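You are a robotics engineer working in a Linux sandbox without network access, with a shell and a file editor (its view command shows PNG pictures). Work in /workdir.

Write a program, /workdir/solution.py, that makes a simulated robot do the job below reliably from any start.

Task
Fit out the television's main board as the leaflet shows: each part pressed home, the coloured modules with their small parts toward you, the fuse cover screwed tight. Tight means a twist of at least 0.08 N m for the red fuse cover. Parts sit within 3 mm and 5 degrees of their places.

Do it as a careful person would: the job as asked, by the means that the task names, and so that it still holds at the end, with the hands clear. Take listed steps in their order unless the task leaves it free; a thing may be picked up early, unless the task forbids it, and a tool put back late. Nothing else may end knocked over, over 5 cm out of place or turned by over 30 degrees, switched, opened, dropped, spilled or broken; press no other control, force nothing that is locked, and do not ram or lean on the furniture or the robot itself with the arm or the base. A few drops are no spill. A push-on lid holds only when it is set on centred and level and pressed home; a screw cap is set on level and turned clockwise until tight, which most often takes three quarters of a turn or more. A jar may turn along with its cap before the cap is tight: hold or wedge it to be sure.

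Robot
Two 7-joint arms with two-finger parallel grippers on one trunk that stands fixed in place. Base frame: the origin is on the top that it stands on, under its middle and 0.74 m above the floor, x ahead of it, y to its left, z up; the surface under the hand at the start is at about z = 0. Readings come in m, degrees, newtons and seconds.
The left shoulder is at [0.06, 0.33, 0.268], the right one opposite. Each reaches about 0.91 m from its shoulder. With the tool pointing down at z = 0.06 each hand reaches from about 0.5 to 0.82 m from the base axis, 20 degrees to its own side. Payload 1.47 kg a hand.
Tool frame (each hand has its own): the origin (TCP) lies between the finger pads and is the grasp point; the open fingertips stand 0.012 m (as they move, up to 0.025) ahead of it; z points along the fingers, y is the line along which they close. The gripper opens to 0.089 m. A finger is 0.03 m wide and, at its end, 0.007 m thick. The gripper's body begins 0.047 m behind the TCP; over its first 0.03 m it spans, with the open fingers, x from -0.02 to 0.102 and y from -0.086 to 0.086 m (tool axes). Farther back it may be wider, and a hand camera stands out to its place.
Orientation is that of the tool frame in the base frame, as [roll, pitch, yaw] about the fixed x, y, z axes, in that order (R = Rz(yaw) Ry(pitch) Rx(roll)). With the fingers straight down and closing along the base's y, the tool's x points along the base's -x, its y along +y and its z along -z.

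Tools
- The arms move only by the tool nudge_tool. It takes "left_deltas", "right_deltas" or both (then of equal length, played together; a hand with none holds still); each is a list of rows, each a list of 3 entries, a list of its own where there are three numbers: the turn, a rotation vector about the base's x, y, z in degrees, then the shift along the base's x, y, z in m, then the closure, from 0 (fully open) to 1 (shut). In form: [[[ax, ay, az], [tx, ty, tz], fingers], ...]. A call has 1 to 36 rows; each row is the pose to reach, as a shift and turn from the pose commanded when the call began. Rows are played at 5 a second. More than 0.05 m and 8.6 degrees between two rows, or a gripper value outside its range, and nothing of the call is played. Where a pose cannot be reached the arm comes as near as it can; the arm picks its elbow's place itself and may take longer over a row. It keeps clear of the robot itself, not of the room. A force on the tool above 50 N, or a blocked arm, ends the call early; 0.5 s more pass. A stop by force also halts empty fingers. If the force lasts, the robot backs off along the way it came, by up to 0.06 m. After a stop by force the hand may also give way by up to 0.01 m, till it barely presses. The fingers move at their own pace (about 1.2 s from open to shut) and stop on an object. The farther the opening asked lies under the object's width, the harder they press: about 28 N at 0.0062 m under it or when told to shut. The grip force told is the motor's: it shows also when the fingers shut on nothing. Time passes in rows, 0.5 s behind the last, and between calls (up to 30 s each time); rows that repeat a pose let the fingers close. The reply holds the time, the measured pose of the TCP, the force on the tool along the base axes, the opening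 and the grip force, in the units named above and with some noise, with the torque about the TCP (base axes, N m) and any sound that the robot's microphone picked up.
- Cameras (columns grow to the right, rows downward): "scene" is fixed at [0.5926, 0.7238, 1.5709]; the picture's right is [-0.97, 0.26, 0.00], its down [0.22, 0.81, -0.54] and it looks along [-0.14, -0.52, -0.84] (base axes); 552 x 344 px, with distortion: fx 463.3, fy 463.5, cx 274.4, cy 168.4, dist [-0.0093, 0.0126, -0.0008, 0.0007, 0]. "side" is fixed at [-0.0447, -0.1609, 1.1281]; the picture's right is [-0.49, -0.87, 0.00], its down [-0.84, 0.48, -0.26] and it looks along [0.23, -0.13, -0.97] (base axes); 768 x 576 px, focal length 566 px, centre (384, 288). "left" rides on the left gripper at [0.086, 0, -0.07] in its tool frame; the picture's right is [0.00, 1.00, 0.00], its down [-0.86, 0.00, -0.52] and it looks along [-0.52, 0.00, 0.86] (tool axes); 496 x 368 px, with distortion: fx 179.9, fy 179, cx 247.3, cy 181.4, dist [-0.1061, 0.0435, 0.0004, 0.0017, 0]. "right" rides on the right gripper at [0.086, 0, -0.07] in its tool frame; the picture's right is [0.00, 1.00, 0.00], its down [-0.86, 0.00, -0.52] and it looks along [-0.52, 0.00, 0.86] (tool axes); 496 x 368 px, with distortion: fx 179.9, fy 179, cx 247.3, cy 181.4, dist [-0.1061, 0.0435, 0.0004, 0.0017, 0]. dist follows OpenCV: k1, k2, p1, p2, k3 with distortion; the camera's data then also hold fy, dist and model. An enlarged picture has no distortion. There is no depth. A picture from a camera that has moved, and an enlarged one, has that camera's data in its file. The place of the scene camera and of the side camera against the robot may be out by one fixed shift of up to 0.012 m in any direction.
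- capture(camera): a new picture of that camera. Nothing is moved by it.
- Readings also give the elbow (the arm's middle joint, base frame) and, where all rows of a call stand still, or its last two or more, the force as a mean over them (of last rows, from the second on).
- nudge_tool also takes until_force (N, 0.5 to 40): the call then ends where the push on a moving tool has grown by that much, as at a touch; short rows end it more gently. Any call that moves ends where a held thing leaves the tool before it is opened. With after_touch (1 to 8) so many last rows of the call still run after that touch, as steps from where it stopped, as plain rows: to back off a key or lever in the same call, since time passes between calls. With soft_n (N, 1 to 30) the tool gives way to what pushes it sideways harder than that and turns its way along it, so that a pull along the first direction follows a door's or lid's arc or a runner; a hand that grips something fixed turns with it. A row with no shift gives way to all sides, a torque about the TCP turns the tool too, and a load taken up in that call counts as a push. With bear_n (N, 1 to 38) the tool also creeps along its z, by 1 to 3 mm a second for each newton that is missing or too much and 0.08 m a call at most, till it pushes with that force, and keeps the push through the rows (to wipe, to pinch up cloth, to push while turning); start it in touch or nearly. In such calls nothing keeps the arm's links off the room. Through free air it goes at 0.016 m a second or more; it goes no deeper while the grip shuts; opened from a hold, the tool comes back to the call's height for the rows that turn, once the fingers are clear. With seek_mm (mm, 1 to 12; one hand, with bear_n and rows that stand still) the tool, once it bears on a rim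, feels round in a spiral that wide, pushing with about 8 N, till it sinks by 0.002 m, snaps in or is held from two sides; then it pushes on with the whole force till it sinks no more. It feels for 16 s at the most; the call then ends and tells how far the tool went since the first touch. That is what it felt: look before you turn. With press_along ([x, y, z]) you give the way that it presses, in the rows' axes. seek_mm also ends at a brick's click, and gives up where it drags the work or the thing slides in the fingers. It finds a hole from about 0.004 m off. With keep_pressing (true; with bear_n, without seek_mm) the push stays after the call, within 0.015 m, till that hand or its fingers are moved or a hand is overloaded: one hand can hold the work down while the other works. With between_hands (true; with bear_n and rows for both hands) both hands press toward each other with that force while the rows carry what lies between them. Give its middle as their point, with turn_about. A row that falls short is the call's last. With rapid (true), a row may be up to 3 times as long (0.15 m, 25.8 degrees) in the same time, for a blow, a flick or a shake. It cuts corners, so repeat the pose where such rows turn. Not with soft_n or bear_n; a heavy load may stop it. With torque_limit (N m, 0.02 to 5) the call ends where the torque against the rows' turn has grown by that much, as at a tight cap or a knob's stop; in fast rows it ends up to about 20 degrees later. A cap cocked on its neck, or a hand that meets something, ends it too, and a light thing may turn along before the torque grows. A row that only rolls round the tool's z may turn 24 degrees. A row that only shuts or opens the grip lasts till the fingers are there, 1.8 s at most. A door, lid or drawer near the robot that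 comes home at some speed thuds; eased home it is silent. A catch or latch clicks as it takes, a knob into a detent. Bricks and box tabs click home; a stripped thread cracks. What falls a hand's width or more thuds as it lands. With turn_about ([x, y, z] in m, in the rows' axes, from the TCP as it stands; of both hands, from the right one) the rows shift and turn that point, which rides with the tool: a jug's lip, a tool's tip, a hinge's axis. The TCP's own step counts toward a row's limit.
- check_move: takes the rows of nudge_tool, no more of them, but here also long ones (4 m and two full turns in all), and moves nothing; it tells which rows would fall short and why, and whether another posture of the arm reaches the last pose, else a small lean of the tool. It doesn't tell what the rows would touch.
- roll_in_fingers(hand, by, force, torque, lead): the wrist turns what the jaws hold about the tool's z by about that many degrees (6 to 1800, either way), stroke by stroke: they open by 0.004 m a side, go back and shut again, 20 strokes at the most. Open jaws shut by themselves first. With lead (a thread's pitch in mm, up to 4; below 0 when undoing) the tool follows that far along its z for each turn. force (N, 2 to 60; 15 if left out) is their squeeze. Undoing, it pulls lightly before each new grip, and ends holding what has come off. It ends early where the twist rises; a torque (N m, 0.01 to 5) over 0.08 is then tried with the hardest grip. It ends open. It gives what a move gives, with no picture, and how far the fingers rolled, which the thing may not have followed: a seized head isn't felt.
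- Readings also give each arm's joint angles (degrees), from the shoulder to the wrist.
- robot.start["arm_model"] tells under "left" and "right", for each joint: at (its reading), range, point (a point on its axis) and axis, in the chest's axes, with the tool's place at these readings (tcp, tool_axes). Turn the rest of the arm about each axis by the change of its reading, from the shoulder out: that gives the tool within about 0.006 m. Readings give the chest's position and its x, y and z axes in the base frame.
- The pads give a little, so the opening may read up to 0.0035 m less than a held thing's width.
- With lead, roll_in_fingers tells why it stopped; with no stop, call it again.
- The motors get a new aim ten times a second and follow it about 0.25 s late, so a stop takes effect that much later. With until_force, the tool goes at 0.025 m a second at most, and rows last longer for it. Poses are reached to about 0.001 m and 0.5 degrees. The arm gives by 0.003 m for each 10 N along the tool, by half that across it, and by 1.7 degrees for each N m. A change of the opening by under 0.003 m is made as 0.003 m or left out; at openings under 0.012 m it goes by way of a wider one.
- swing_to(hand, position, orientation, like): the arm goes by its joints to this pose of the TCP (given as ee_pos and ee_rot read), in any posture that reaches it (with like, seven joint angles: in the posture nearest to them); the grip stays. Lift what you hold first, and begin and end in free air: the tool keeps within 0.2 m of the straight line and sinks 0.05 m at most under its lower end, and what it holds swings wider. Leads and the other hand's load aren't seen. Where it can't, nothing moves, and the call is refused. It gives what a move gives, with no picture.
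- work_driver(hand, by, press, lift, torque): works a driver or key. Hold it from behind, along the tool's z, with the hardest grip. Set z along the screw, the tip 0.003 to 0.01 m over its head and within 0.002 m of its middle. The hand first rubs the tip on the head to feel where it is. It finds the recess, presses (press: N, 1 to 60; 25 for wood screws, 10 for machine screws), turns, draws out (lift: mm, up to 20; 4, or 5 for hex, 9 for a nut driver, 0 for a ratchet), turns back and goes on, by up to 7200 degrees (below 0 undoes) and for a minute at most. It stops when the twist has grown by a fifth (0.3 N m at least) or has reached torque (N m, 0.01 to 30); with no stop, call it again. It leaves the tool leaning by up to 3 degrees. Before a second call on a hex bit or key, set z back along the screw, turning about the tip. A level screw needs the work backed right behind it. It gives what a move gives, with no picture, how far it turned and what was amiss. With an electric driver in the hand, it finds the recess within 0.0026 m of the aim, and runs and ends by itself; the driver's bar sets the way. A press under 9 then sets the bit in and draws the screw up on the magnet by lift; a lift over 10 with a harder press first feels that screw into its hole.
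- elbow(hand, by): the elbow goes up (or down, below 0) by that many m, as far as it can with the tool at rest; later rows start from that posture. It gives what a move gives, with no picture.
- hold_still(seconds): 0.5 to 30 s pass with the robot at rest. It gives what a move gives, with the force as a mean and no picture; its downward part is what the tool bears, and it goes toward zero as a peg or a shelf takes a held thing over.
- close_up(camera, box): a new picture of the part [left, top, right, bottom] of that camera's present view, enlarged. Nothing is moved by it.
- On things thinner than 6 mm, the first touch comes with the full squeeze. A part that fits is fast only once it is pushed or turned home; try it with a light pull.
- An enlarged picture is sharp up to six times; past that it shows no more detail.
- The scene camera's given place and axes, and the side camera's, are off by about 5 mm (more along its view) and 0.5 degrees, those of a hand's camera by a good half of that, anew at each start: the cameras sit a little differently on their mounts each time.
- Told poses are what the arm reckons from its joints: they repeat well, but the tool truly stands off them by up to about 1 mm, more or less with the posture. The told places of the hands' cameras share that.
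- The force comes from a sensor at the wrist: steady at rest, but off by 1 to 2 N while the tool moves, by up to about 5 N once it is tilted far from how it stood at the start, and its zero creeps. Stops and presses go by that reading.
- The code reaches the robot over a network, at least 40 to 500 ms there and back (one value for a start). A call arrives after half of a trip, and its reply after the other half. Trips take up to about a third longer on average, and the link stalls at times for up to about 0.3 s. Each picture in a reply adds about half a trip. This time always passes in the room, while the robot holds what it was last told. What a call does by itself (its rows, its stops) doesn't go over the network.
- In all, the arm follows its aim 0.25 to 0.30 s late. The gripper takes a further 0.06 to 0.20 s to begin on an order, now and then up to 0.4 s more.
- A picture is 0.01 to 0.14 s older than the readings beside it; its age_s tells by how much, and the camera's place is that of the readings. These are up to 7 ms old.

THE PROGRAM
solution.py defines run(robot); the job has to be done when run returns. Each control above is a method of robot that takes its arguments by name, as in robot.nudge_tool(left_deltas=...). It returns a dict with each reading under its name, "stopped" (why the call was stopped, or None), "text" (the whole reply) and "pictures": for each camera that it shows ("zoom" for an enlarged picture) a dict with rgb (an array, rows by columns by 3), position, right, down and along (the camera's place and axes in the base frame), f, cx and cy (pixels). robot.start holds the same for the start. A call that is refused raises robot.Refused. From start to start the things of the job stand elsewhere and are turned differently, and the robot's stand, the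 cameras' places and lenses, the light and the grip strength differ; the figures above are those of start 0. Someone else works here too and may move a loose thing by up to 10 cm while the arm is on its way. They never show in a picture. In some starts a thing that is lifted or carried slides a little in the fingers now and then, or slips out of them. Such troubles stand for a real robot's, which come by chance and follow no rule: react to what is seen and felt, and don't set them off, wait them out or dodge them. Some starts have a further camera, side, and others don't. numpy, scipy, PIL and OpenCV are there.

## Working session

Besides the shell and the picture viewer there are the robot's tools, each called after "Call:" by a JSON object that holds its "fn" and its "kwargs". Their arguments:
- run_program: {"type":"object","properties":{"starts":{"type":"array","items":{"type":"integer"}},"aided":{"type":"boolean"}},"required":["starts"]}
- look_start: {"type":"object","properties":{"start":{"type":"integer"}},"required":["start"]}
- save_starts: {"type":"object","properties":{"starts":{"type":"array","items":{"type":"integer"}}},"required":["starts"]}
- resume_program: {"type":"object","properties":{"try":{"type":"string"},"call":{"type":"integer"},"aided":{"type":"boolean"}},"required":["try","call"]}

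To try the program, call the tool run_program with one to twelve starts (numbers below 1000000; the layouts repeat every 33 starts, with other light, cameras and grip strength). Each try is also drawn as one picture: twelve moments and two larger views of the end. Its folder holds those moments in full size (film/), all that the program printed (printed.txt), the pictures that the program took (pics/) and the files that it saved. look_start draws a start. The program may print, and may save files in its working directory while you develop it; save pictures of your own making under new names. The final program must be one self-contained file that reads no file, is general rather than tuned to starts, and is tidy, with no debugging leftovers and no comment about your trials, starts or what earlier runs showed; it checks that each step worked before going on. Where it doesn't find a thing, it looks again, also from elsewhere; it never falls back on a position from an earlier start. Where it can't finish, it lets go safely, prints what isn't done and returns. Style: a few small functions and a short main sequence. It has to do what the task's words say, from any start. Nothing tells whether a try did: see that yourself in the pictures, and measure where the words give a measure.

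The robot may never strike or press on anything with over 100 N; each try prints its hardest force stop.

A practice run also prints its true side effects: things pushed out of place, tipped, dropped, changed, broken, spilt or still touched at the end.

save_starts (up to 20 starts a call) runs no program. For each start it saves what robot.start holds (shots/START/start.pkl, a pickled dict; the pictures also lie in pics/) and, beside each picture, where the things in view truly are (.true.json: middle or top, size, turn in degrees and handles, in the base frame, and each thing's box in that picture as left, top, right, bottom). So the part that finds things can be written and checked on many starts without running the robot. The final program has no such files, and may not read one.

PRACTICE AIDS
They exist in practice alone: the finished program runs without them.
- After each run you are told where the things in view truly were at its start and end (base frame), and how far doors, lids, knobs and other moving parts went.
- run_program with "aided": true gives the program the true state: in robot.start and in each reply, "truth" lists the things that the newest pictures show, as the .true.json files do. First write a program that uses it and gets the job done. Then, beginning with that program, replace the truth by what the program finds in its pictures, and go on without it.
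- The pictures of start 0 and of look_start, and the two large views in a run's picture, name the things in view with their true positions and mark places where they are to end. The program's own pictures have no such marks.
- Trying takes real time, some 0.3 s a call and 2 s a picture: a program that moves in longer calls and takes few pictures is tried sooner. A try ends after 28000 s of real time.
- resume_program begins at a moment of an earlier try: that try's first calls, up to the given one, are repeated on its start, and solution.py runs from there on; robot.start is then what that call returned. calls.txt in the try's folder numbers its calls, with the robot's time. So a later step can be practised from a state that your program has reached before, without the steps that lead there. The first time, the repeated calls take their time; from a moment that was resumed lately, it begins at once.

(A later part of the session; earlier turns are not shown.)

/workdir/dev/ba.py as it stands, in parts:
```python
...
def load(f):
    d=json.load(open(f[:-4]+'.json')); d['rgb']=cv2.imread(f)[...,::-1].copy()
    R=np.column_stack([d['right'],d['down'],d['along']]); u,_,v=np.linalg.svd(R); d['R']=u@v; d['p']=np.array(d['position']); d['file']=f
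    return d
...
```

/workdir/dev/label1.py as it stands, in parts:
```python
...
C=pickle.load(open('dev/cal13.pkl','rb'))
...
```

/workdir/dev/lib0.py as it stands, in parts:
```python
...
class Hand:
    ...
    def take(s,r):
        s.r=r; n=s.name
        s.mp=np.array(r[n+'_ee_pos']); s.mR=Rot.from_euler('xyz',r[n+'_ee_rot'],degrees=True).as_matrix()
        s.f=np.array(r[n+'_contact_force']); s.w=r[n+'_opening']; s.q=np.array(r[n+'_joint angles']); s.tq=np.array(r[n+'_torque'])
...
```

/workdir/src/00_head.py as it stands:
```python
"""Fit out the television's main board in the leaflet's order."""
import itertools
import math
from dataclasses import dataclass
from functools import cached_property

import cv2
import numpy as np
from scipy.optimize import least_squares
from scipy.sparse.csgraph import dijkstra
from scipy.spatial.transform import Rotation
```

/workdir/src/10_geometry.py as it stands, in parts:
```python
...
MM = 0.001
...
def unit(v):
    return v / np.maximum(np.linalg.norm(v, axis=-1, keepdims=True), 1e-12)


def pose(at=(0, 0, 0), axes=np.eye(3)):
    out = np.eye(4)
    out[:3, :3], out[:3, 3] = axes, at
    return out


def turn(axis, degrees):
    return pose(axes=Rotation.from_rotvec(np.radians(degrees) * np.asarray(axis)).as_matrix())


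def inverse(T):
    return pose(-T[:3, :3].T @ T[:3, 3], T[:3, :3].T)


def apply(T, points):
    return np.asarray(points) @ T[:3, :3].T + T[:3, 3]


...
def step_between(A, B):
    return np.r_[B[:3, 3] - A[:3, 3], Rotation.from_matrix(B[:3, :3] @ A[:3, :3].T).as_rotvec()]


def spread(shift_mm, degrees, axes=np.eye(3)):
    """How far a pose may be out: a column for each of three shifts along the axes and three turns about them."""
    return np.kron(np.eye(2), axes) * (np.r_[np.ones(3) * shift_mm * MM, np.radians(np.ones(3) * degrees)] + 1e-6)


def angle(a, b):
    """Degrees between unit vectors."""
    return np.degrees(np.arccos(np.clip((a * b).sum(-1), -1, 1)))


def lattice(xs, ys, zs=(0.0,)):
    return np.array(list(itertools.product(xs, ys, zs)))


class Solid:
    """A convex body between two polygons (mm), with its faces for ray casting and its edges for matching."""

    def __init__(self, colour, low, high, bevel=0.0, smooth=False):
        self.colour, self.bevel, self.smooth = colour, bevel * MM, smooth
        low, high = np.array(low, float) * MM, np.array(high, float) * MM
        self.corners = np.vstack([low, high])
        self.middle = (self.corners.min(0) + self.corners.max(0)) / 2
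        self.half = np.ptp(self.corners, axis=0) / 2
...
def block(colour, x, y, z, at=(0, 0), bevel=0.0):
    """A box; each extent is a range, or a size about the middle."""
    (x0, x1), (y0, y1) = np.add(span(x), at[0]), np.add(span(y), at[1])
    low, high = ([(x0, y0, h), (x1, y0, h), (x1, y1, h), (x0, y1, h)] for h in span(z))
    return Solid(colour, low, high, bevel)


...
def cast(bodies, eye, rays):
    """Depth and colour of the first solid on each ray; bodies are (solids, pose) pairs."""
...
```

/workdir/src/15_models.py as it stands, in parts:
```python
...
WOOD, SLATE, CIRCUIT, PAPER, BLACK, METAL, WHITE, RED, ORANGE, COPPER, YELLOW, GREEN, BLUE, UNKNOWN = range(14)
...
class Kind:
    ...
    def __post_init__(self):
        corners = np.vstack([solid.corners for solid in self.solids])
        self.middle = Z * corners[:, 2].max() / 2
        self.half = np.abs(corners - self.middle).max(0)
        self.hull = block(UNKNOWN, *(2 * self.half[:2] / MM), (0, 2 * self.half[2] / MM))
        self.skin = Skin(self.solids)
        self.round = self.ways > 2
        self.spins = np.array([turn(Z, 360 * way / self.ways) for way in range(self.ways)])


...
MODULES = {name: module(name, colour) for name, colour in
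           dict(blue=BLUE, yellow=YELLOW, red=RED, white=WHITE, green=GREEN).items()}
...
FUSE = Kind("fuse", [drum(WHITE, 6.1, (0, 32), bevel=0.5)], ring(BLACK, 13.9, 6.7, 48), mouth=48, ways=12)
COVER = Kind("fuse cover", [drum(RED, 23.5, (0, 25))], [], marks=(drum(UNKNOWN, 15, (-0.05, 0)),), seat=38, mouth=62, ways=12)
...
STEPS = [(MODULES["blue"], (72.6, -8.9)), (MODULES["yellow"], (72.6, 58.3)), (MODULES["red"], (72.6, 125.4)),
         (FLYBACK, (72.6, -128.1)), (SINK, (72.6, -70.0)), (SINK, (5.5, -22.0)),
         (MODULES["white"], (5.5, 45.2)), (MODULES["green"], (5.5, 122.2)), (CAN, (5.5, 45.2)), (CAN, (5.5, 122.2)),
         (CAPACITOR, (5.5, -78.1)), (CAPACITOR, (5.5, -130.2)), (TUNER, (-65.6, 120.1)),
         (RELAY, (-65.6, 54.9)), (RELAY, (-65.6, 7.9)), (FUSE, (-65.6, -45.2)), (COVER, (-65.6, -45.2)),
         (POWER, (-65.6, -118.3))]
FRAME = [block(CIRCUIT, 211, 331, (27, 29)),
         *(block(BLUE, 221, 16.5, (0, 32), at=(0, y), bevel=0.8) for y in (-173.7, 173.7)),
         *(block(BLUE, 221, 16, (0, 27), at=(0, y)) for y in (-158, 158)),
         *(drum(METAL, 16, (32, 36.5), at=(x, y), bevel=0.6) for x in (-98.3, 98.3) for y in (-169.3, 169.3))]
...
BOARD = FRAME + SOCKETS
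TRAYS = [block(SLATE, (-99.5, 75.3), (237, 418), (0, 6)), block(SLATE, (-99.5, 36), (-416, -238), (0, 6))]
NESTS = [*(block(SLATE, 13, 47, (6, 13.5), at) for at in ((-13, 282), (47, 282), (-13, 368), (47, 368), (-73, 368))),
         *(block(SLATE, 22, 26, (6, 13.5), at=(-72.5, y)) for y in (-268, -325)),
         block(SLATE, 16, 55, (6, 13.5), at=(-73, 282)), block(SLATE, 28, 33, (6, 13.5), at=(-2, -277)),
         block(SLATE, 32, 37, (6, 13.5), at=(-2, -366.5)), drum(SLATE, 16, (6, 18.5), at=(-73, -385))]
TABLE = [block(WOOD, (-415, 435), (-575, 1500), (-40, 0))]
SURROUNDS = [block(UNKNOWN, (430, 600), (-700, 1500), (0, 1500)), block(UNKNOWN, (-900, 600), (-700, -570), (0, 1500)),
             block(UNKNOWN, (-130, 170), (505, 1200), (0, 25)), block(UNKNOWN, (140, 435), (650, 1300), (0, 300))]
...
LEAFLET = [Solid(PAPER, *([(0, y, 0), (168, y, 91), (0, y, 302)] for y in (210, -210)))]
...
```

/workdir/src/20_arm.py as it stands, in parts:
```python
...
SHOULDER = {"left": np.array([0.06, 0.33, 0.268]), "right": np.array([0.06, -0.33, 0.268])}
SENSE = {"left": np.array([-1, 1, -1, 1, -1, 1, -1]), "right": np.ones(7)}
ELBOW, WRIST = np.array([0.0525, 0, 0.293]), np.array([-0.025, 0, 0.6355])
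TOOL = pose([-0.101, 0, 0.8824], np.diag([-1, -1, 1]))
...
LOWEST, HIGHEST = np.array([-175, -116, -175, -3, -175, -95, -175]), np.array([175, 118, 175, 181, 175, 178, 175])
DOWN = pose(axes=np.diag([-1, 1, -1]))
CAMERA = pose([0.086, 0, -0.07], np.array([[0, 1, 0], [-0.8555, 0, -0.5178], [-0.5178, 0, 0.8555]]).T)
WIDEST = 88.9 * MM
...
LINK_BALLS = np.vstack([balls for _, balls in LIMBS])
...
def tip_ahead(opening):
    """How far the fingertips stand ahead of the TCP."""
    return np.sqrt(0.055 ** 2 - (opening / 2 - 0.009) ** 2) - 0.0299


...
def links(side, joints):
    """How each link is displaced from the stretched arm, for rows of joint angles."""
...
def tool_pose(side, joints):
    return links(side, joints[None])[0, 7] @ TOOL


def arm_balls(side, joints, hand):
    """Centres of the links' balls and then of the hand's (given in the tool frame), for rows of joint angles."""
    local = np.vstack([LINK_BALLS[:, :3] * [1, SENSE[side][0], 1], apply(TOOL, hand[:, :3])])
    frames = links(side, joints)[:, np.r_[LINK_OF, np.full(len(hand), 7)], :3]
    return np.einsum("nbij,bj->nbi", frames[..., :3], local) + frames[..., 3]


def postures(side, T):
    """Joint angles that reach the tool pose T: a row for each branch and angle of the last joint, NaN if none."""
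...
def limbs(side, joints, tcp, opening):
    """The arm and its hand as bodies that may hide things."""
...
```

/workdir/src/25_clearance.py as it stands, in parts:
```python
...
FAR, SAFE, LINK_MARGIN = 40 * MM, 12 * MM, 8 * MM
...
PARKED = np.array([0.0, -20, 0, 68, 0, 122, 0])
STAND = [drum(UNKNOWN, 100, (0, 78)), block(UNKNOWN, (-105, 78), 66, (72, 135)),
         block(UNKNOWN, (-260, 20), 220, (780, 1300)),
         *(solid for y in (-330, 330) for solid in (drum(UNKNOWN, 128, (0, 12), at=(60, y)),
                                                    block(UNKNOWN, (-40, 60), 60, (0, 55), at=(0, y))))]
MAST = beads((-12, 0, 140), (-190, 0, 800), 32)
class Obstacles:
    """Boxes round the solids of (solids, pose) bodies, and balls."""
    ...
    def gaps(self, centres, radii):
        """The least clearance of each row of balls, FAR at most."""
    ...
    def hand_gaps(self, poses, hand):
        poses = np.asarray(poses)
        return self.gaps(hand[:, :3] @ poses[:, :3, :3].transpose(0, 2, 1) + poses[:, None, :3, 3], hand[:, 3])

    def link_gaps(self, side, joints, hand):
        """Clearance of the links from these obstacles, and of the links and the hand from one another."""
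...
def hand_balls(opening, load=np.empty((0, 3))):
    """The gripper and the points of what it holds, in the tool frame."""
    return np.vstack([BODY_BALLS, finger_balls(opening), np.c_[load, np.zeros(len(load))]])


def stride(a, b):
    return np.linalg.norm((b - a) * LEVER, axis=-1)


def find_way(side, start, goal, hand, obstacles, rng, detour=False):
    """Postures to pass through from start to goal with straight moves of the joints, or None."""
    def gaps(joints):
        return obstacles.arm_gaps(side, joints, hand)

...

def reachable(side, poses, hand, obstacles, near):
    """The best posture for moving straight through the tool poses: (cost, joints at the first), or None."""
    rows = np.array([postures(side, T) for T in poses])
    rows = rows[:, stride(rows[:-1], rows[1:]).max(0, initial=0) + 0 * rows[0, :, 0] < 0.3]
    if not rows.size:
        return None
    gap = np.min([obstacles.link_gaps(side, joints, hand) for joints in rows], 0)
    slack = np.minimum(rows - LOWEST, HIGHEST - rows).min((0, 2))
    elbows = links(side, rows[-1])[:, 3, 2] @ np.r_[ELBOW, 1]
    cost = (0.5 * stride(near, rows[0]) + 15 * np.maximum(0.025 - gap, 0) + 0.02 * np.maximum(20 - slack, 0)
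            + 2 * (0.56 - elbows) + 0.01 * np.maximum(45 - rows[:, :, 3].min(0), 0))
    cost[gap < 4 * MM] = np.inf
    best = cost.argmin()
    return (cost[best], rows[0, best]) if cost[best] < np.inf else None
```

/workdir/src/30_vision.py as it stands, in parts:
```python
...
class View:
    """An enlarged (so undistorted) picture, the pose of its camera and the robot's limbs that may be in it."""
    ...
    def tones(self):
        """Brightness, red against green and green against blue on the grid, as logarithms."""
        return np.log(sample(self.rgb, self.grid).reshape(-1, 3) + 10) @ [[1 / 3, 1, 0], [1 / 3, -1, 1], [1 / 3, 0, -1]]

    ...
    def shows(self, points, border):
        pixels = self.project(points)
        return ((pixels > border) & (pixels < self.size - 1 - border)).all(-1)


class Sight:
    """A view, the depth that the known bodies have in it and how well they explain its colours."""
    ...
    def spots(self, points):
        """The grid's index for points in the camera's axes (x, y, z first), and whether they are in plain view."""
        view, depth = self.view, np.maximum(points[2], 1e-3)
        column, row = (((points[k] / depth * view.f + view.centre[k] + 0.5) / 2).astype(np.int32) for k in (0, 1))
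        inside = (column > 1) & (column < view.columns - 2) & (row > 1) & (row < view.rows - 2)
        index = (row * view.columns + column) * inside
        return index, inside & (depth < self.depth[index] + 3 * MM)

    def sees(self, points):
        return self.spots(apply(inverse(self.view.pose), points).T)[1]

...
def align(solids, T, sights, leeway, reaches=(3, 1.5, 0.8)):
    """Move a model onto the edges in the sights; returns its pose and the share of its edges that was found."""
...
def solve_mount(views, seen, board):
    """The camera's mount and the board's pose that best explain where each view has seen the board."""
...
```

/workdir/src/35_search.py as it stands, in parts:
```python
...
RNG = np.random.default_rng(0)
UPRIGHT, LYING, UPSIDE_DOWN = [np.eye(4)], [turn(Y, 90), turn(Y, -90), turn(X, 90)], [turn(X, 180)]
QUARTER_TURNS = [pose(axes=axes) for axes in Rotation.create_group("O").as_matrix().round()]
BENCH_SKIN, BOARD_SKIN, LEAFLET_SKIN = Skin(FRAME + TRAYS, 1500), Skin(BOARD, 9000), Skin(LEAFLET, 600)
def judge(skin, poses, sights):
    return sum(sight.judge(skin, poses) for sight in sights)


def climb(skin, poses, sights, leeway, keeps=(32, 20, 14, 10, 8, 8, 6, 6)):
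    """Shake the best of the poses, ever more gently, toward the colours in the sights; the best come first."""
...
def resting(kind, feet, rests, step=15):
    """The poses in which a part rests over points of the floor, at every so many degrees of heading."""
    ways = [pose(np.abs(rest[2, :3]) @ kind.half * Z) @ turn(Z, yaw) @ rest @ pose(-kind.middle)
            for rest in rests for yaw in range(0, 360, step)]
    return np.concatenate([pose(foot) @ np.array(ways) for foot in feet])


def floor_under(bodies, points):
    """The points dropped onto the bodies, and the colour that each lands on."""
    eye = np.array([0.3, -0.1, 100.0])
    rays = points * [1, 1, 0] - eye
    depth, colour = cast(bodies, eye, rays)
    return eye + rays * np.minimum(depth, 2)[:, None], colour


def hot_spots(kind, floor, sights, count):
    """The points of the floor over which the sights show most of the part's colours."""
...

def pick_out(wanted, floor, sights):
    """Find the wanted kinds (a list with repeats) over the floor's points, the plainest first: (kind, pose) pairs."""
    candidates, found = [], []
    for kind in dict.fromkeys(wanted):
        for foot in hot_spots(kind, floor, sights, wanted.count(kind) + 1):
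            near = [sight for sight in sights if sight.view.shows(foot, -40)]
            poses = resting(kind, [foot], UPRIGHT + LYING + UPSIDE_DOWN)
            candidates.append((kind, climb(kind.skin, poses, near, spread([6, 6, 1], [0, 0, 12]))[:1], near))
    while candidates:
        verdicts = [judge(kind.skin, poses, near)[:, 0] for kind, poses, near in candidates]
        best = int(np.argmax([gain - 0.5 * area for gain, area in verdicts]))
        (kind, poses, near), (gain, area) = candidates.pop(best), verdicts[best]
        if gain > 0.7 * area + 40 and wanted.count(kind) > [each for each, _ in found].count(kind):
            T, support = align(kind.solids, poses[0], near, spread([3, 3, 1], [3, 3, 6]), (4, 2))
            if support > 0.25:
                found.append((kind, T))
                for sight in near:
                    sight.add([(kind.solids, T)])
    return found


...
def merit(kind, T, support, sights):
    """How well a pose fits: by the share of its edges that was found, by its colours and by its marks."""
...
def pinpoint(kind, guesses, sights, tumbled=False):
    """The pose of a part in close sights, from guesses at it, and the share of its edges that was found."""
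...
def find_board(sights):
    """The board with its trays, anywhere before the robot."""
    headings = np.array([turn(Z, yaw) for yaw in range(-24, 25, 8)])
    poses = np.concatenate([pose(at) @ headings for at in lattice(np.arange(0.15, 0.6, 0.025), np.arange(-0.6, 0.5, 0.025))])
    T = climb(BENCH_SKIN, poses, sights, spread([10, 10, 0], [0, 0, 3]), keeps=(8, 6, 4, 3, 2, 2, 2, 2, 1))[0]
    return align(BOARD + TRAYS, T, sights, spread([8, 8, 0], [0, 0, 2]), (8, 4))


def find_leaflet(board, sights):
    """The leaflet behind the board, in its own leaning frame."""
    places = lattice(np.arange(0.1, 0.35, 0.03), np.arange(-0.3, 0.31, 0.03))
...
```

View /workdir/dev/m.png

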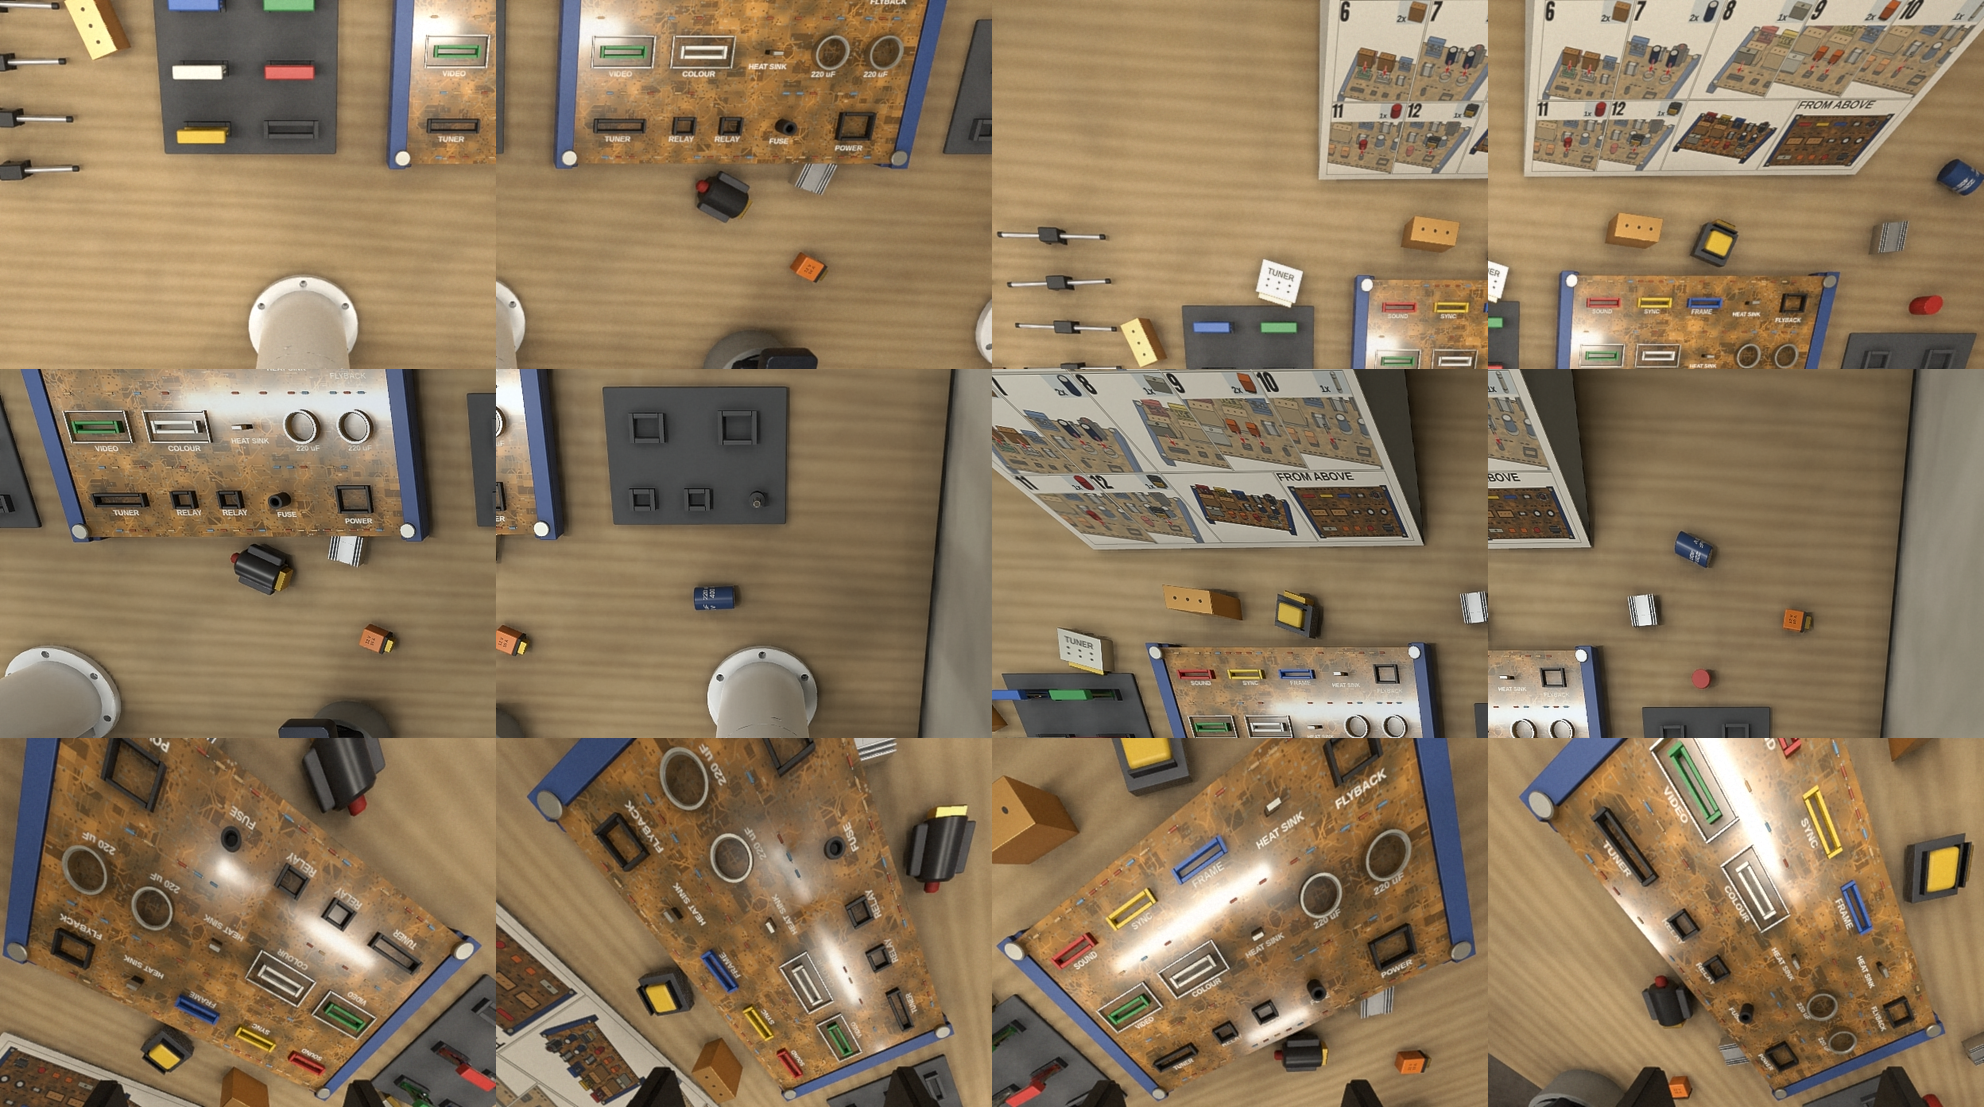

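```bash
cd /workdir && python3 - <<'E'
import re
def sub(f,a,b):
    s=open(f).read(); assert a in s,(f,a); open(f,'w').write(s.replace(a,b,1))
sub('src/10_geometry.py','''def spread(shift_mm, degrees, axes=np.eye(3)):
    """How far a pose may be out: a column for each of three shifts along the axes and three turns about them."""
    return np.kron(np.eye(2), axes) * (np.r_[np.ones(3) * shift_mm * MM, np.radians(np.ones(3) * degrees)] + 1e-6)
''','''def spread(shift_mm, degrees, axes=np.eye(3), pivot=np.zeros(3)):
    """How far a pose may be out: a column for each of three shifts along the axes and three turns about them."""
    ways = np.block([[axes, np.cross(pivot, axes.T).T], [0 * axes, axes]])
    return ways * (np.r_[np.ones(3) * shift_mm * MM, np.radians(np.ones(3) * degrees)] + 1e-6)
''')
sub('src/10_geometry.py','''class Solid:''','''def around(centre, radius):
    """Points all round the centre."""
    return centre + radius * unit(lattice(*[(-1, 0, 1)] * 3))


class Solid:''')
s=open('src/25_clearance.py').read()
i=s.index('def reachable')
s=s[:i]+'''def reachable(side, poses, hand, obstacles, near):
    """The best posture for moving straight through the tool poses: (cost, joints at the first), or None."""
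    rows = np.array([postures(side, T) for T in poses])
    rows = rows[:, (rows[..., 5] > 10).all(0) & (stride(rows[:-1], rows[1:]) < 0.3).all(0)]
    slack = np.minimum(rows - LOWEST, HIGHEST - rows).min((0, 2))
    elbows = links(side, rows[-1])[:, 3, 2] @ np.r_[ELBOW, 1]
    cost = (0.5 * stride(near, rows[0]) + 0.02 * np.maximum(20 - slack, 0) + 2 * (0.56 - elbows)
            + 0.01 * np.maximum(45 - rows[..., 3].min(0), 0) + 0.005 * np.maximum(np.abs(rows[0, :, 0:3:2]) - 90, 0).sum(1))
    for some in np.split(np.argsort(cost), [6]):
        if len(some):
            gap = np.min([obstacles.link_gaps(side, joints[some], hand) for joints in rows], 0)
            total = np.where(gap < 4 * MM, np.inf, cost[some] + 15 * np.maximum(0.025 - gap, 0))
            if total.min() < np.inf:
                return total.min(), rows[0, some[total.argmin()]]
    return None
'''
open('src/25_clearance.py','w').write(s)
sub('src/15_models.py','TABLE = [','''RACKS = [(list(MODULES.values()), [(-13, 282, 7), (47, 282, 7), (-13, 368, 7), (47, 368, 7), (-73, 368, 7)]),
         ([FUSE], [(-73, -385, 6)])]
TABLE = [''')
sub('src/15_models.py','''        self.hull = block(UNKNOWN, *(2 * self.half[:2] / MM), (0, 2 * self.half[2] / MM))
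''','''        self.corners, self.radius = corners, np.linalg.norm(corners - self.middle, axis=1).max()
        self.hull = block(UNKNOWN, *(2 * self.half[:2] / MM + 2), (0, 2 * self.half[2] / MM + 1))
''')
sub('src/35_search.py','''def pick_out(wanted, floor, sights):
    """Find the wanted kinds (a list with repeats) over the floor's points, the plainest first: (kind, pose) pairs."""
    candidates, found = [], []
    for kind in dict.fromkeys(wanted):
        for foot in hot_spots(kind, floor, sights, wanted.count(kind) + 1):
            near = [sight for sight in sights if sight.view.shows(foot, -40)]
            poses = resting(kind, [foot], UPRIGHT + LYING + UPSIDE_DOWN)
            candidates.append((kind, climb(kind.skin, poses, near, spread([6, 6, 1], [0, 0, 12]))[:1], near))
''','''def pick_out(wanted, floor, sights, rests, mistakes):
    """Find the wanted kinds (a list with repeats) over the floor's points, the plainest first: (kind, pose) pairs."""
    candidates, found = [], []
    for kind in dict.fromkeys(wanted):
        for foot in hot_spots(kind, floor, sights, wanted.count(kind) + 1 + len(mistakes)):
            near = [sight for sight in sights if sight.view.shows(foot, -40)]
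            poses = climb(kind.skin, resting(kind, [foot], rests), near, spread([6, 6, 1], [0, 0, 12]))[:1]
            middle = apply(poses[0], kind.middle)
            if not any(part.kind is kind and np.linalg.norm(part.middle - middle) < 20 * MM for part in mistakes):
                candidates.append((kind, poses, near))
''')
sub('src/35_search.py','QUARTER_TURNS =','ANY_REST = UPRIGHT + LYING + UPSIDE_DOWN\nQUARTER_TURNS =')
E
cat > src/40_motion.py <<'E'
# ---------------------------------------------------------------- moving an arm

class Setback(Exception):
    """A step didn't go as planned."""


class Arm:
    def __init__(self, robot, side):
        self.robot, self.side = robot, side
        self.mount = np.eye(4)      # the camera's true pose from its told one
        self.wood = np.zeros(3)     # the tone of the bench in that camera
        self.closure = 0.0
        self.part = self.grasp = None
        self.read(robot.start)

    def read(self, reply):
        def reading(name):
            return np.array(reply[f"{self.side}_{name}"], float)

        self.tcp = pose(reading("ee_pos"), Rotation.from_euler("xyz", reading("ee_rot"), degrees=True).as_matrix())
        self.joints = reading("joint angles") * SENSE[self.side]
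        self.force, self.opening = reading("contact_force"), float(reading("opening"))
        self.stopped = reply.get("stopped")
        self.heard = " ".join(line for line in reply.get("text", "").split("\n") if line.startswith("heard"))
        return reply

    def call(self, control, **arguments):
        self.stopped = None
        try:
            reply = self.read(getattr(self.robot, control)(**arguments))
        except self.robot.Refused as refusal:
            raise Setback(f"{control} was refused: {refusal}") from None
        if self.part and self.opening < 0.5 * self.grasp.width:
            lost, self.part = self.part, None
            raise Setback(f"the {lost.kind.name} slipped out of the fingers")
        return reply

    def hand(self):
        """The balls of the gripper and of what it holds."""
        if not self.part:
            return hand_balls(self.opening)
        return hand_balls(self.opening, apply(inverse(self.grasp.tool), self.part.kind.skin.points[::5]))

    def play(self, steps, **options):
        rows = [[np.degrees(step[3:]).tolist(), step[:3].tolist(), self.closure] for step in steps]
        self.call("nudge_tool", **{f"{self.side}_deltas": rows}, **options)

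    def slide(self, goal, pace=25 * MM, **options):
        """Go straight to the goal, so far a row."""
        step = step_between(self.tcp, goal)
        count = int(np.clip(np.ceil(max(np.linalg.norm(step[:3]) / pace, np.degrees(np.linalg.norm(step[3:])) / 6)), 1, 35))
        self.play([step * min(1, row / count) for row in range(1, count + 2)], **options)

    def feel_way(self, goal, force=8):
        """Go to the goal through what should be free air."""
        self.slide(goal, until_force=force)
        if self.stopped or np.linalg.norm(self.tcp[:3, 3] - goal[:3, 3]) > 4 * MM:
            raise Setback(f"the {self.side} hand met something: {self.stopped}")

    def set_opening(self, opening):
        self.closure = float(np.clip(1 - opening / WIDEST, 0, 1))
        self.play([np.zeros(6)])

    def swing(self, joints):
        """One straight move of the joints; it fails if the tool doesn't arrive."""
        goal = tool_pose(self.side, joints)
        self.call("swing_to", hand=self.side, position=goal[:3, 3].tolist(), like=(joints * SENSE[self.side]).tolist(),
                  orientation=Rotation.from_matrix(goal[:3, :3]).as_euler("xyz", degrees=True).tolist())
        if self.stopped or np.linalg.norm(self.tcp[:3, 3] - goal[:3, 3]) > 10 * MM:
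            raise Setback(f"the {self.side} arm didn't arrive: {self.stopped}")

    def hops(self, goal, least):
        """Split a straight move of the joints till the tool keeps close to a straight line in each piece."""
        for count in range(least, 8):
            line = np.linspace(self.joints, goal, 8 * count + 1)
            path = (links(self.side, line)[:, 7] @ TOOL)[:, :3, 3]
            chords = np.concatenate([np.linspace(a, b, 9)[:-1] for a, b in zip(path[::8], path[8::8])])
            if np.linalg.norm(path[:-1] - chords, axis=1).max() < 0.1 and (chords - path[:-1])[:, 2].max() < 0.035:
                break
        return line[8::8]

    def picture(self, points=None):
        """An enlarged picture that takes in the points, or the whole view."""
        lens = self.robot.start["pictures"][self.side]
        size = np.array(lens["rgb"].shape[1::-1])
        low, high = np.zeros(2), size
        if points is not None:
            local = apply(inverse(self.tcp @ CAMERA @ self.mount), points)
            flat = np.clip(local[:, :2] / np.maximum(local[:, 2:], 0.01), -1.4, 1.4)
            bulge = np.polyval([*lens["dist"][1::-1], 1], (flat ** 2).sum(1, keepdims=True))
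            pixels = flat * bulge * lens["f"] + [lens["cx"], lens["cy"]]
            low = np.clip(pixels.min(0), 0, size - 20)
            high = np.clip(pixels.max(0), low + 20, size)
        return self.robot.close_up(camera=self.side, box=np.round([*low, *high]).astype(int).tolist())["pictures"]["zoom"]
E
cat > src/50_cell.py <<'E'
# ---------------------------------------------------------------- the work cell

CRUISE = 95 * MM        # between jobs the hands and their loads keep above this
OPEN_HAND = hand_balls(WIDEST)
ATTITUDES = np.array([turn(Z, yaw) @ DOWN @ turn(Y, lean) for lean in (0, 18, -18, 36, -36) for yaw in range(0, 360, 30)])


@dataclass(eq=False)
class Part:
    kind: Kind
    pose: np.ndarray
    home: bool = False

    @property
    def middle(self):
        return apply(self.pose, self.kind.middle)


def backed_off(T, height):
    """The tool raised by that much on the line along which its open fingers pass a part."""
    way = Z - T[2, 1] * T[:3, 1]
    return pose(way * height / way[2]) @ T


def aloft(T, hand):
    """The tool raised until all of the hand is at cruising height."""
    return backed_off(T, max(0, CRUISE + SAFE + 3 * MM - (apply(T, hand[:, :3])[:, 2] - hand[:, 3]).min()))


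class Cell:
    """The two arms and what is known of the things round them."""

    def __init__(self, robot):
        self.arms = [Arm(robot, side) for side in SHOULDER]
        self.board = self.leaflet = None
        self.parts, self.mistakes = [], []

    def other(self, arm):
        return self.arms[arm is self.arms[0]]

    def fixtures(self):
        if self.leaflet is None:
            return [(STAND, np.eye(4)), ([block(WOOD, 4000, 4000, (-40, 0))], np.eye(4))]
        return [(STAND, np.eye(4)), (TABLE + SURROUNDS + TRAYS + NESTS + BOARD, self.board), (LEAFLET, self.leaflet)]

    def bodies(self, but=None):
        return self.fixtures() + [(part.kind.solids, part.pose) for part in self.parts if part is not but]

    def hulls(self, but=None):
        return [([part.kind.hull], part.pose) for part in self.parts if part is not but]

    def obstacles(self, arm, bodies, other_at=PARKED):
        hand = OPEN_HAND[OPEN_HAND[:, 3] > 0]
        balls = np.c_[arm_balls(self.other(arm).side, other_at[None], hand)[0], np.r_[LINK_BALLS[:, 3], hand[:, 3]]]
        return Obstacles(self.fixtures() + bodies, np.vstack([MAST, balls]))

    def airspace(self, arm, other_at=PARKED):
        return self.obstacles(arm, [([block(UNKNOWN, 4000, 4000, (0, CRUISE / MM))], np.eye(4))], other_at)

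    def rise(self, arm):
        goal = aloft(arm.tcp, arm.hand())
        if goal[2, 3] > arm.tcp[2, 3] + 6 * MM:
            arm.slide(goal)

    def park(self, arm):
        if stride(arm.joints, PARKED) > 0.03:
            self.travel(arm, PARKED)

    def travel(self, arm, goal):
        """Swing the arm to the goal posture along a clear way, with the other arm out of it."""
        self.rise(arm)
        if goal is not PARKED:
            self.park(self.other(arm))
        airspace, trouble = self.airspace(arm, self.other(arm).joints), "no clear way"
        for attempt in range(6):
            way, held = find_way(arm.side, arm.joints, goal, arm.hand(), airspace, RNG, attempt > 1), arm.part
            try:
                for corner in way or []:
                    for hop in arm.hops(corner, least=1 + attempt % 3):
                        arm.swing(hop)
                if way:
                    return
            except Setback as setback:
                if arm.stopped or arm.part is not held:
                    raise
                trouble = setback
        raise Setback(f"the {arm.side} arm can't get there: {trouble}")

    def view(self, arm, points=None):
        robot = [body for each in self.arms for body in limbs(each.side, each.joints, each.tcp, each.opening)]
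        return View(arm.picture(points), arm.mount, arm.wood, robot)

    def viewpoints(self, arm, target, eye):
        """The (cost, posture) options from which the arm's camera, at eye, has the target in clear view."""
        airspace = self.airspace(arm)
        poses = ATTITUDES[angle((ATTITUDES @ CAMERA)[:, :3, :3] @ unit(Z - 0.3 * Y), unit(target - eye)) < 17]
        poses[:, :3, 3] = eye - poses[:, :3, :3] @ CAMERA[:3, 3]
        for T in poses[airspace.hand_gaps(poses, OPEN_HAND) > SAFE]:
            if option := reachable(arm.side, [T], OPEN_HAND, airspace, arm.joints):
                yield option[0] + angle(T[:3, 2], -Z) / 200, option[1]

    def face(self, target, heading, slant, distance, arms=None, but=None):
        """Bring a camera to look down at the target from about that compass heading and slant; returns its arm."""
        arms = arms or sorted(self.arms, key=lambda arm: np.linalg.norm(SHOULDER[arm.side] - target)
                              - min(0.15, stride(arm.joints, PARKED)))
        bodies = self.bodies(but)
        for swerve, share, farther in VIEW_CHANGES:
            eye = target + (distance + farther) * (turn(Z, heading + swerve) @ turn(Y, slant * share))[:3, 2]
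            if cast(bodies, eye, (target - eye)[None])[0][0] > 0.97:
                for arm in arms:
                    if options := list(itertools.islice(self.viewpoints(arm, target, eye), 5)):
                        self.travel(arm, min(options, key=lambda option: option[0])[1])
                        arm.set_opening(WIDEST)
                        return arm
        return None


VIEW_CHANGES = sorted(itertools.product((0, 25, -25, 50, -50, 90, -90, 180), (1, 0.6, 0.2), (0, 0.06, 0.14)),
                      key=lambda change: abs(change[0]) / 60 + 2 * (1 - change[1]) + 6 * change[2])
E
cat > src/55_survey.py <<'E'
# ---------------------------------------------------------------- looking round

def locate_bench(cell):
    """Find the board and the leaflet from high above."""
    sights = []
    for arm in cell.arms:
        cell.park(arm)
    for arm in cell.arms:
        view = cell.view(arm)
        rays = view.rays()
        x, y, _ = (view.eye - rays * view.eye[2] / np.minimum(rays[:, 2:], -1e-6)).T
        view.wood = arm.wood = np.median(view.tones[(x > 0.1) & (x < 0.55) & (np.abs(y) < 0.55)], axis=0)
        sights.append(Sight(view, cell.fixtures()))
    board, support = find_board(sights)
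    if support < 0.25:
        raise Setback("the board isn't to be seen")
    for sight in sights:
        sight.add([(SURROUNDS + TRAYS + BOARD, board)])
    cell.board, cell.leaflet = board, find_leaflet(board, sights)[0]


def calibrate(cell, arm):
    """Look at the board from four sides to learn how the arm's camera sits, and just where the board is."""
    corners = apply(cell.board, lattice((-0.115, 0, 0.115), (-0.185, 0, 0.185), (0.03,)))
    views = [cell.view(arm, corners) for heading in range(0, 360, 90) if cell.face(corners[4], heading, 18, 0.25, [arm])]
    if len(views) < 3:
        raise Setback(f"the {arm.side} camera can't get round the board")
    for shift, reaches in ((4, (3, 1.5, 0.8)), (1.5, (1.5, 0.8)), (1, (1, 0.8))):
        seen = []
        for view in views:
            view.pose = view.told @ arm.mount
            sights, T = [Sight(view, [(TABLE, cell.board)])], cell.board
            if shift > 2:
                T = climb(BOARD_SKIN, T[None], sights, spread([3, 3, 2], 0.3), keeps=(1, 2, 2, 2, 2, 1))[0]
            seen.append(align(BOARD, T, sights, spread(shift, 0.5), reaches)[0])
        arm.mount, cell.board = solve_mount(views, seen, cell.board)


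def floor_points(cell, colours):
    """Points all over the bench where its bare surface has one of the colours."""
    bodies = [(STAND, np.eye(4)), (TABLE + SURROUNDS + TRAYS + FRAME, cell.board), (LEAFLET, cell.leaflet)]
    points, colour = floor_under(bodies, apply(cell.board, lattice(np.arange(-410, 430, 6), np.arange(-570, 620, 6)) * MM))
    return points[np.isin(colour, colours)]


def missing(cell):
    kinds = [kind for kind, _ in STEPS]
    for part in cell.parts:
        kinds.remove(part.kind)
    return kinds


def collect(cell, kinds, floor, sights, rests=ANY_REST):
    """Note the missing parts of these kinds that the sights show over the floor's points."""
    while found := pick_out([kind for kind in missing(cell) if kind in kinds], floor, sights, rests, cell.mistakes):
        cell.parts += [Part(kind, T) for kind, T in found]


def look_closer(cell, target, heading, slant, radius):
    arm = cell.face(target + 25 * MM * Z, heading, slant, 0.26)
    return [Sight(cell.view(arm, around(target, radius)), cell.bodies())] if arm else []


def survey(cell, needed, hint):
    """Find the loose parts afresh; while the needed kind is missing, search on, at first near the hint."""
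    cell.parts = [part for part in cell.parts if part.home]
    for kinds, nests in RACKS:
        feet = apply(cell.board, np.array(nests) * MM)
        if set(kinds) & set(missing(cell)):
            sights = look_closer(cell, feet.mean(0), 160, 25, np.ptp(feet, axis=0).max() / 2 + 50 * MM)
            collect(cell, kinds, feet, sights, UPRIGHT)
    for arm in cell.arms:
        cell.park(arm)
    tiles = [(arm, apply(cell.board, lattice((-0.2, 0, 0.2), (-0.22, 0, 0.22)) + (x, y, 0)))
             for arm, ys in zip(cell.arms, ((0.33, 0), (0, -0.37))) for y in ys for x in (-0.16, 0.19)]
    sights = [Sight(cell.view(arm, tile), cell.bodies()) for arm, tile in tiles]
    floor = floor_points(cell, [WOOD, SLATE])
    collect(cell, missing(cell), floor, sights)
    floor = floor_points(cell, [WOOD, SLATE, CIRCUIT, BLUE])
    doubt = 1.0 - 0.8 * np.any([sight.sees(floor + 12 * MM * Z) for sight in sights], axis=0)
    doubt *= 1 + 12 * np.exp(-(np.linalg.norm((floor - hint)[:, :2], axis=1) / 0.15) ** 2)
    for looks in range(30):
        if not missing(cell) or (looks >= 4 and needed not in missing(cell)):
            break
        offsets = np.linalg.norm(floor[::37, None, :2] - floor[:, :2], axis=2)
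        best = ((offsets < 70 * MM) @ doubt).argmax()
        sights = look_closer(cell, floor[::37][best], RNG.uniform(0, 360), 15, 0.13)
        doubt[offsets[best] < 80 * MM] *= 0.3
        for sight in sights:
            doubt[sight.sees(floor + 12 * MM * Z) & (offsets[best] < 0.13)] *= 0.2
        collect(cell, missing(cell), floor[(offsets[best] < 0.15) & ((floor[:, 2] < 0.01) | (needed in missing(cell)))], sights)


def telling_headings(part):
    """The two sides from which a part shows which way round it is."""
    axis = part.pose[:3, 0 if abs(part.pose[2, 2]) > 0.7 else 2]
    heading = np.degrees(np.arctan2(axis[1], axis[0]))
    return heading + 12, heading + 168


def inspect(cell, part):
    """Look at a part closely from two sides, and settle its pose."""
    kind, sights, headings = part.kind, [], []
    for _ in range(2):
        fresh = [heading for heading in telling_headings(part)
                 if all(abs((heading - used + 180) % 360 - 180) > 50 for used in headings)]
        for heading in fresh:
            if arm := cell.face(part.middle, heading, 34, 0.21, but=part):
                sights.append(Sight(cell.view(arm, around(part.middle, kind.radius + 22 * MM)), cell.bodies(but=part)))
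        if fresh and sights:
            headings += fresh
            feet = floor_under([(TABLE + TRAYS + FRAME, cell.board)], part.middle[None])[0]
            guesses = np.concatenate([part.pose[None], resting(kind, feet, ANY_REST)])
            part.pose, support = pinpoint(kind, guesses, sights)
            if support < WELL_SEEN:
                part.pose, support = max((part.pose, support), pinpoint(kind, guesses, sights, tumbled=True),
                                         key=lambda fit: merit(kind, *fit, sights))
            gain, area = judge(kind.skin, part.pose[None], sights)[:, 0]
            if support < BARELY_SEEN or gain < 0.3 * area:
                break
    else:
        if sights:
            return
    cell.mistakes.append(part)
    raise Setback(f"there is no {kind.name} where one seemed to be")


WELL_SEEN, BARELY_SEEN = 0.5, 0.3
E
cat > src/60_plan.py <<'E'
# ---------------------------------------------------------------- planning how to move a part

PAD = 30 * MM
STEEPEST = 66           # degrees that the tool may lean as it takes or leaves a part on the bench
COLUMN = np.array([0, 5, 10, 16, 24, 34, 46, 60, 80]) * MM


@dataclass(eq=False)
class Grasp:
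    tool: np.ndarray    # the tool's pose in the part's frame
    width: float
    play: float         # the room beside each finger as the hand comes and goes
    cost: float

    @property
    def opening(self):
        return self.width + 2 * self.play


def contact_patch(corners):
    """A part's width along y, and a grid over what flat fingers touch on both of those sides."""
    sides = [corners[sign * corners[:, 1] > (sign * corners[:, 1]).max() - 0.6 * MM] for sign in (1, -1)]
    low, high = np.max([side.min(0) for side in sides], 0), np.min([side.max(0) for side in sides], 0)
    xs, zs = (np.linspace(low[k], high[k], 2 + int((high[k] - low[k]) / (2 * MM))) for k in (0, 2))
    return low[1] - high[1], lattice(xs, [(low[1] + high[1]) / 2], zs)


@cache
def grasps_of(kind):
    """The ways to take a part between the fingers, from all directions."""
    found = []
    for frame in [*(kind.spins[:6] if kind.round else (np.eye(4), turn(Z, 90))), turn(X, 90)]:
        width, patch = contact_patch(kind.corners @ frame[:3, :3])
        for lean, flip in itertools.product(range(0, 360, 15), (0, 180)):
            axes = (frame @ turn(Y, lean) @ turn(Z, flip))[:3, :3]
            points, middle = apply(frame, patch) @ axes, kind.middle @ axes
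            for aside, depth in itertools.product(np.array([0, 7, -7]) * MM, np.array([9, 13, 18, 24]) * MM):
                x, tip = points[:, 0].mean() + aside, points[:, 2].min() + depth
                held = points[(np.abs(points[:, 0] - x) < PAD / 2) & (points[:, 2] < tip)]
                firm = np.sqrt(held.var(0).sum()) if len(held) else 0
                if firm > 2 * MM and depth < np.ptp(points[:, 2]) + 9 * MM:
                    cost = 3 * MM / firm + 12 * np.linalg.norm(held.mean(0) - middle) + 15 * abs(aside)
                    tool = pose(axes @ [x, points[0, 1], tip - tip_ahead(width)], axes)
                    found += [Grasp(tool, width, play * MM, cost + extra) for play, extra in ((7, 0), (3.5, 0.4))]
    return found


def lean_of(T):
    return angle(T[..., :3, 2], -Z)


@dataclass
class Move:
    cost: float
    arm: Arm
    grasp: Grasp
    start: np.ndarray   # the postures above the two places
    end: np.ndarray
    goal: np.ndarray    # the part's pose afterwards
    stopovers: int      # how often it has still to be taken anew


class Planner:
    """Finds how to bring a part to its seat, by way of other rests on the bench where one grasp won't do."""

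    def __init__(self, cell, part, seat, whim=0.0):
        self.cell, self.kind, self.seat, self.whim = cell, part.kind, seat, whim
        self.obstacles = {arm: cell.obstacles(arm, cell.hulls(but=part)) for arm in cell.arms}
        self.grasps = grasps_of(part.kind)
        self.tools = np.array([grasp.tool for grasp in self.grasps])
        places = apply(cell.board, lattice(np.arange(-330, 380, 20), np.arange(-520, 480, 20)) * MM) * [1, 1, 0]
        things = Obstacles([(STAND, np.eye(4)), (SURROUNDS + TRAYS + FRAME, cell.board), (LEAFLET, cell.leaflet),
                            *cell.hulls(but=part)], MAST)
        room = things.gaps(places[:, None] + 5 * MM * Z, np.array([part.kind.half[:2].max() + 25 * MM]))
        self.spots, self.crowding = places[room > 0], 12 * (FAR - room[room > 0])

    def stance(self, arm, T, grasp, near, held=False):
        """The cost of coming down to the tool pose T, and the posture to begin it from; None if it can't be done."""
        obstacles, hand = self.obstacles[arm], hand_balls(grasp.opening)
        gap = obstacles.hand_gaps([T], hand_balls(grasp.width))[0]
        if gap < 2 * MM:
            return None
        gap = min(gap, obstacles.hand_gaps([backed_off(T, height) for height in COLUMN], hand).min())
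        top = aloft(T, hand_balls(grasp.opening, apply(inverse(grasp.tool), self.kind.corners)))
        if gap < 2 * MM or obstacles.hand_gaps([top], hand)[0] < SAFE:
            return None
        reach = reachable(arm.side, [top, backed_off(T, 0 if held else -3 * MM)], hand, obstacles, near)
        return reach and (reach[0] + 60 * max(0, 5 * MM - gap), reach[1])

    def goals(self, grasp, origin, stopovers):
        """Where the part might be put in this grasp, the likeliest first: (cost, pose) pairs."""
        if not stopovers:
            return [(0, seat) for seat in self.seat @ self.kind.spins]
        rests = [rest for rest in UPRIGHT + LYING[:2] * (stopovers > 1)
                 if lean_of(rest @ grasp.tool) < STEEPEST and abs((rest @ grasp.tool)[2, 1]) < 0.3]
        costs = self.crowding + 0.6 * sum(np.linalg.norm(self.spots - end, axis=1) for end in (origin, self.seat[:3, 3]))
        costs, goals = costs + self.whim * RNG.random(len(costs)), []
        while rests and len(goals) < 8 * 12 and costs.min(initial=np.inf) < np.inf:
            spot = self.spots[costs.argmin()]
            goals += [(costs.min(), T) for T in resting(self.kind, [spot], rests, 30)]
            costs[np.linalg.norm(self.spots - spot, axis=1) < 70 * MM] = np.inf
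        return goals

    def delivery(self, arm, grasp, origin, near, stopovers):
        """The best (cost, posture, pose of the part) to end a carry with, or None."""
        options = []
        for cost, goal in self.goals(grasp, origin, stopovers):
            if len(options) >= 3 and cost > options[0][0] - 0.3 or len(options) >= 10:
                break
            if stance := self.stance(arm, goal @ grasp.tool, grasp, near):
                options.append((cost + stance[0], stance[1], goal))
        options.sort(key=lambda option: option[0])
        return next((option for option in options[:3] if not stopovers or self.move(option[2], stopovers - 1, 1)), None)

    def move(self, start, stopovers, enough=4):
        """The best move from the pose start after which the part has to be taken anew so many times, or None."""
        poses, upright = start @ self.tools, lean_of(self.tools)
        limit = (1 if self.kind is COVER else 16, STEEPEST, 180)[stopovers]
        costs = (np.array([grasp.cost for grasp in self.grasps]) + (lean_of(poses) / 70) ** 2 + 2 * poses[:, 2, 1] ** 2
                 + upright ** 2 * (1 / 25 ** 2, 1 / 110 ** 2, 0)[stopovers] + self.whim * RNG.random(len(poses)))
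        fit = np.flatnonzero((lean_of(poses) < STEEPEST) & (np.abs(poses[:, 2, 1]) < 0.6) & (upright < limit))
        moves, failures = [], 0
        for k, arm in itertools.product(fit[np.argsort(costs[fit])], self.cell.arms):
            if len(moves) >= enough or (moves and costs[k] > moves[0].cost - 0.3) or failures > (60, 8, 8)[stopovers]:
                break
            if take := self.stance(arm, poses[k], self.grasps[k], arm.joints):
                put = self.delivery(arm, self.grasps[k], start[:3, 3], take[1], stopovers)
                failures += not put
                if put:
                    moves.append(Move(costs[k] + take[0] + put[0], arm, self.grasps[k], take[1], *put[1:], stopovers))
        return min(moves, key=lambda move: move.cost, default=None)

    def first_move(self, start):
        for stopovers in range(3):
            if move := self.move(start, stopovers):
                return move
        raise Setback(f"there is no way to take the {self.kind.name}")
E
sed -i 's/from functools import cached_property/from functools import cache, cached_property/' src/00_head.py
python3 - <<'E'
import pickle,numpy as np
F=pickle.load(open('/workdir/dev/found13.pkl','rb'))
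import sys; sys.path.insert(0,'/workdir/dev')
from label1 import *
for s in F:
    B=C[s]['right'][1]; print(s,(inverse(B)@F[s][0])[:2,3].round(3),B[:2,3].round(3))
print(things(1)[:3])
for k in dict.fromkeys(k for k,_ in STEPS):
    t=time.time(); print(k.name,len(grasps_of(k)),round(time.time()-t,2))
E
```

```text
0 [0.22 0.  ] [ 0.31 -0.29]
2 [0.2 0. ] [0.36 0.06]
3 [ 0.15 -0.05] [ 0.36 -0.34]
6 [0.22 0.02] [0.36 0.06]
8 [ 0.21 -0.04] [ 0.36 -0.14]
9 [0.19 0.06] [0.26 0.06]
15 [0.22 0.  ] [0.36 0.06]
18 [ 0.21 -0.01] [0.36 0.06]
21 [ 0.21 -0.02] [ 0.36 -0.24]
24 [ 0.22 -0.06] [0.36 0.06]
25 [0.21 0.08] [0.36 0.06]
27 [0.23 0.  ] [0.36 0.06]
[{'name': 'long fuse', 'centre': [0.287, -0.525, 0.022], 'size': [0.006, 0.006, 0.032], 'yaw': -90.0, 'tilt': 0, 'foot_top_z': [0.006, 0.038]}, {'name': 'copper shield can', 'centre': [0.508, -0.008, 0.027], 'size': [0.055, 0.025, 0.055], 'yaw': -175.0, 'tilt': 0, 'foot_top_z': [0.0, 0.055], 'box': [193, 97, 215, 129]}, {'name': 'copper shield can', 'centre': [0.422, 0.305, 0.027], 'size': [0.055, 0.025, 0.055], 'yaw': 103.0, 'tilt': 0, 'foot_top_z': [0.0, 0.055], 'box': [336, 56, 382, 80]}]
blue module 3160 0.12
yellow module 3160 0.11
red module 3160 0.11
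flyback transformer 3224 0.12
heat sink 3456 0.12
white module 3160 0.11
green module 3160 0.11
shield can 3456 0.13
capacitor 7680 0.26
tuner 3392 0.12
relay 3360 0.11
fuse 6768 0.21
fuse cover 7488 0.21
power transformer 3456 0.08
```

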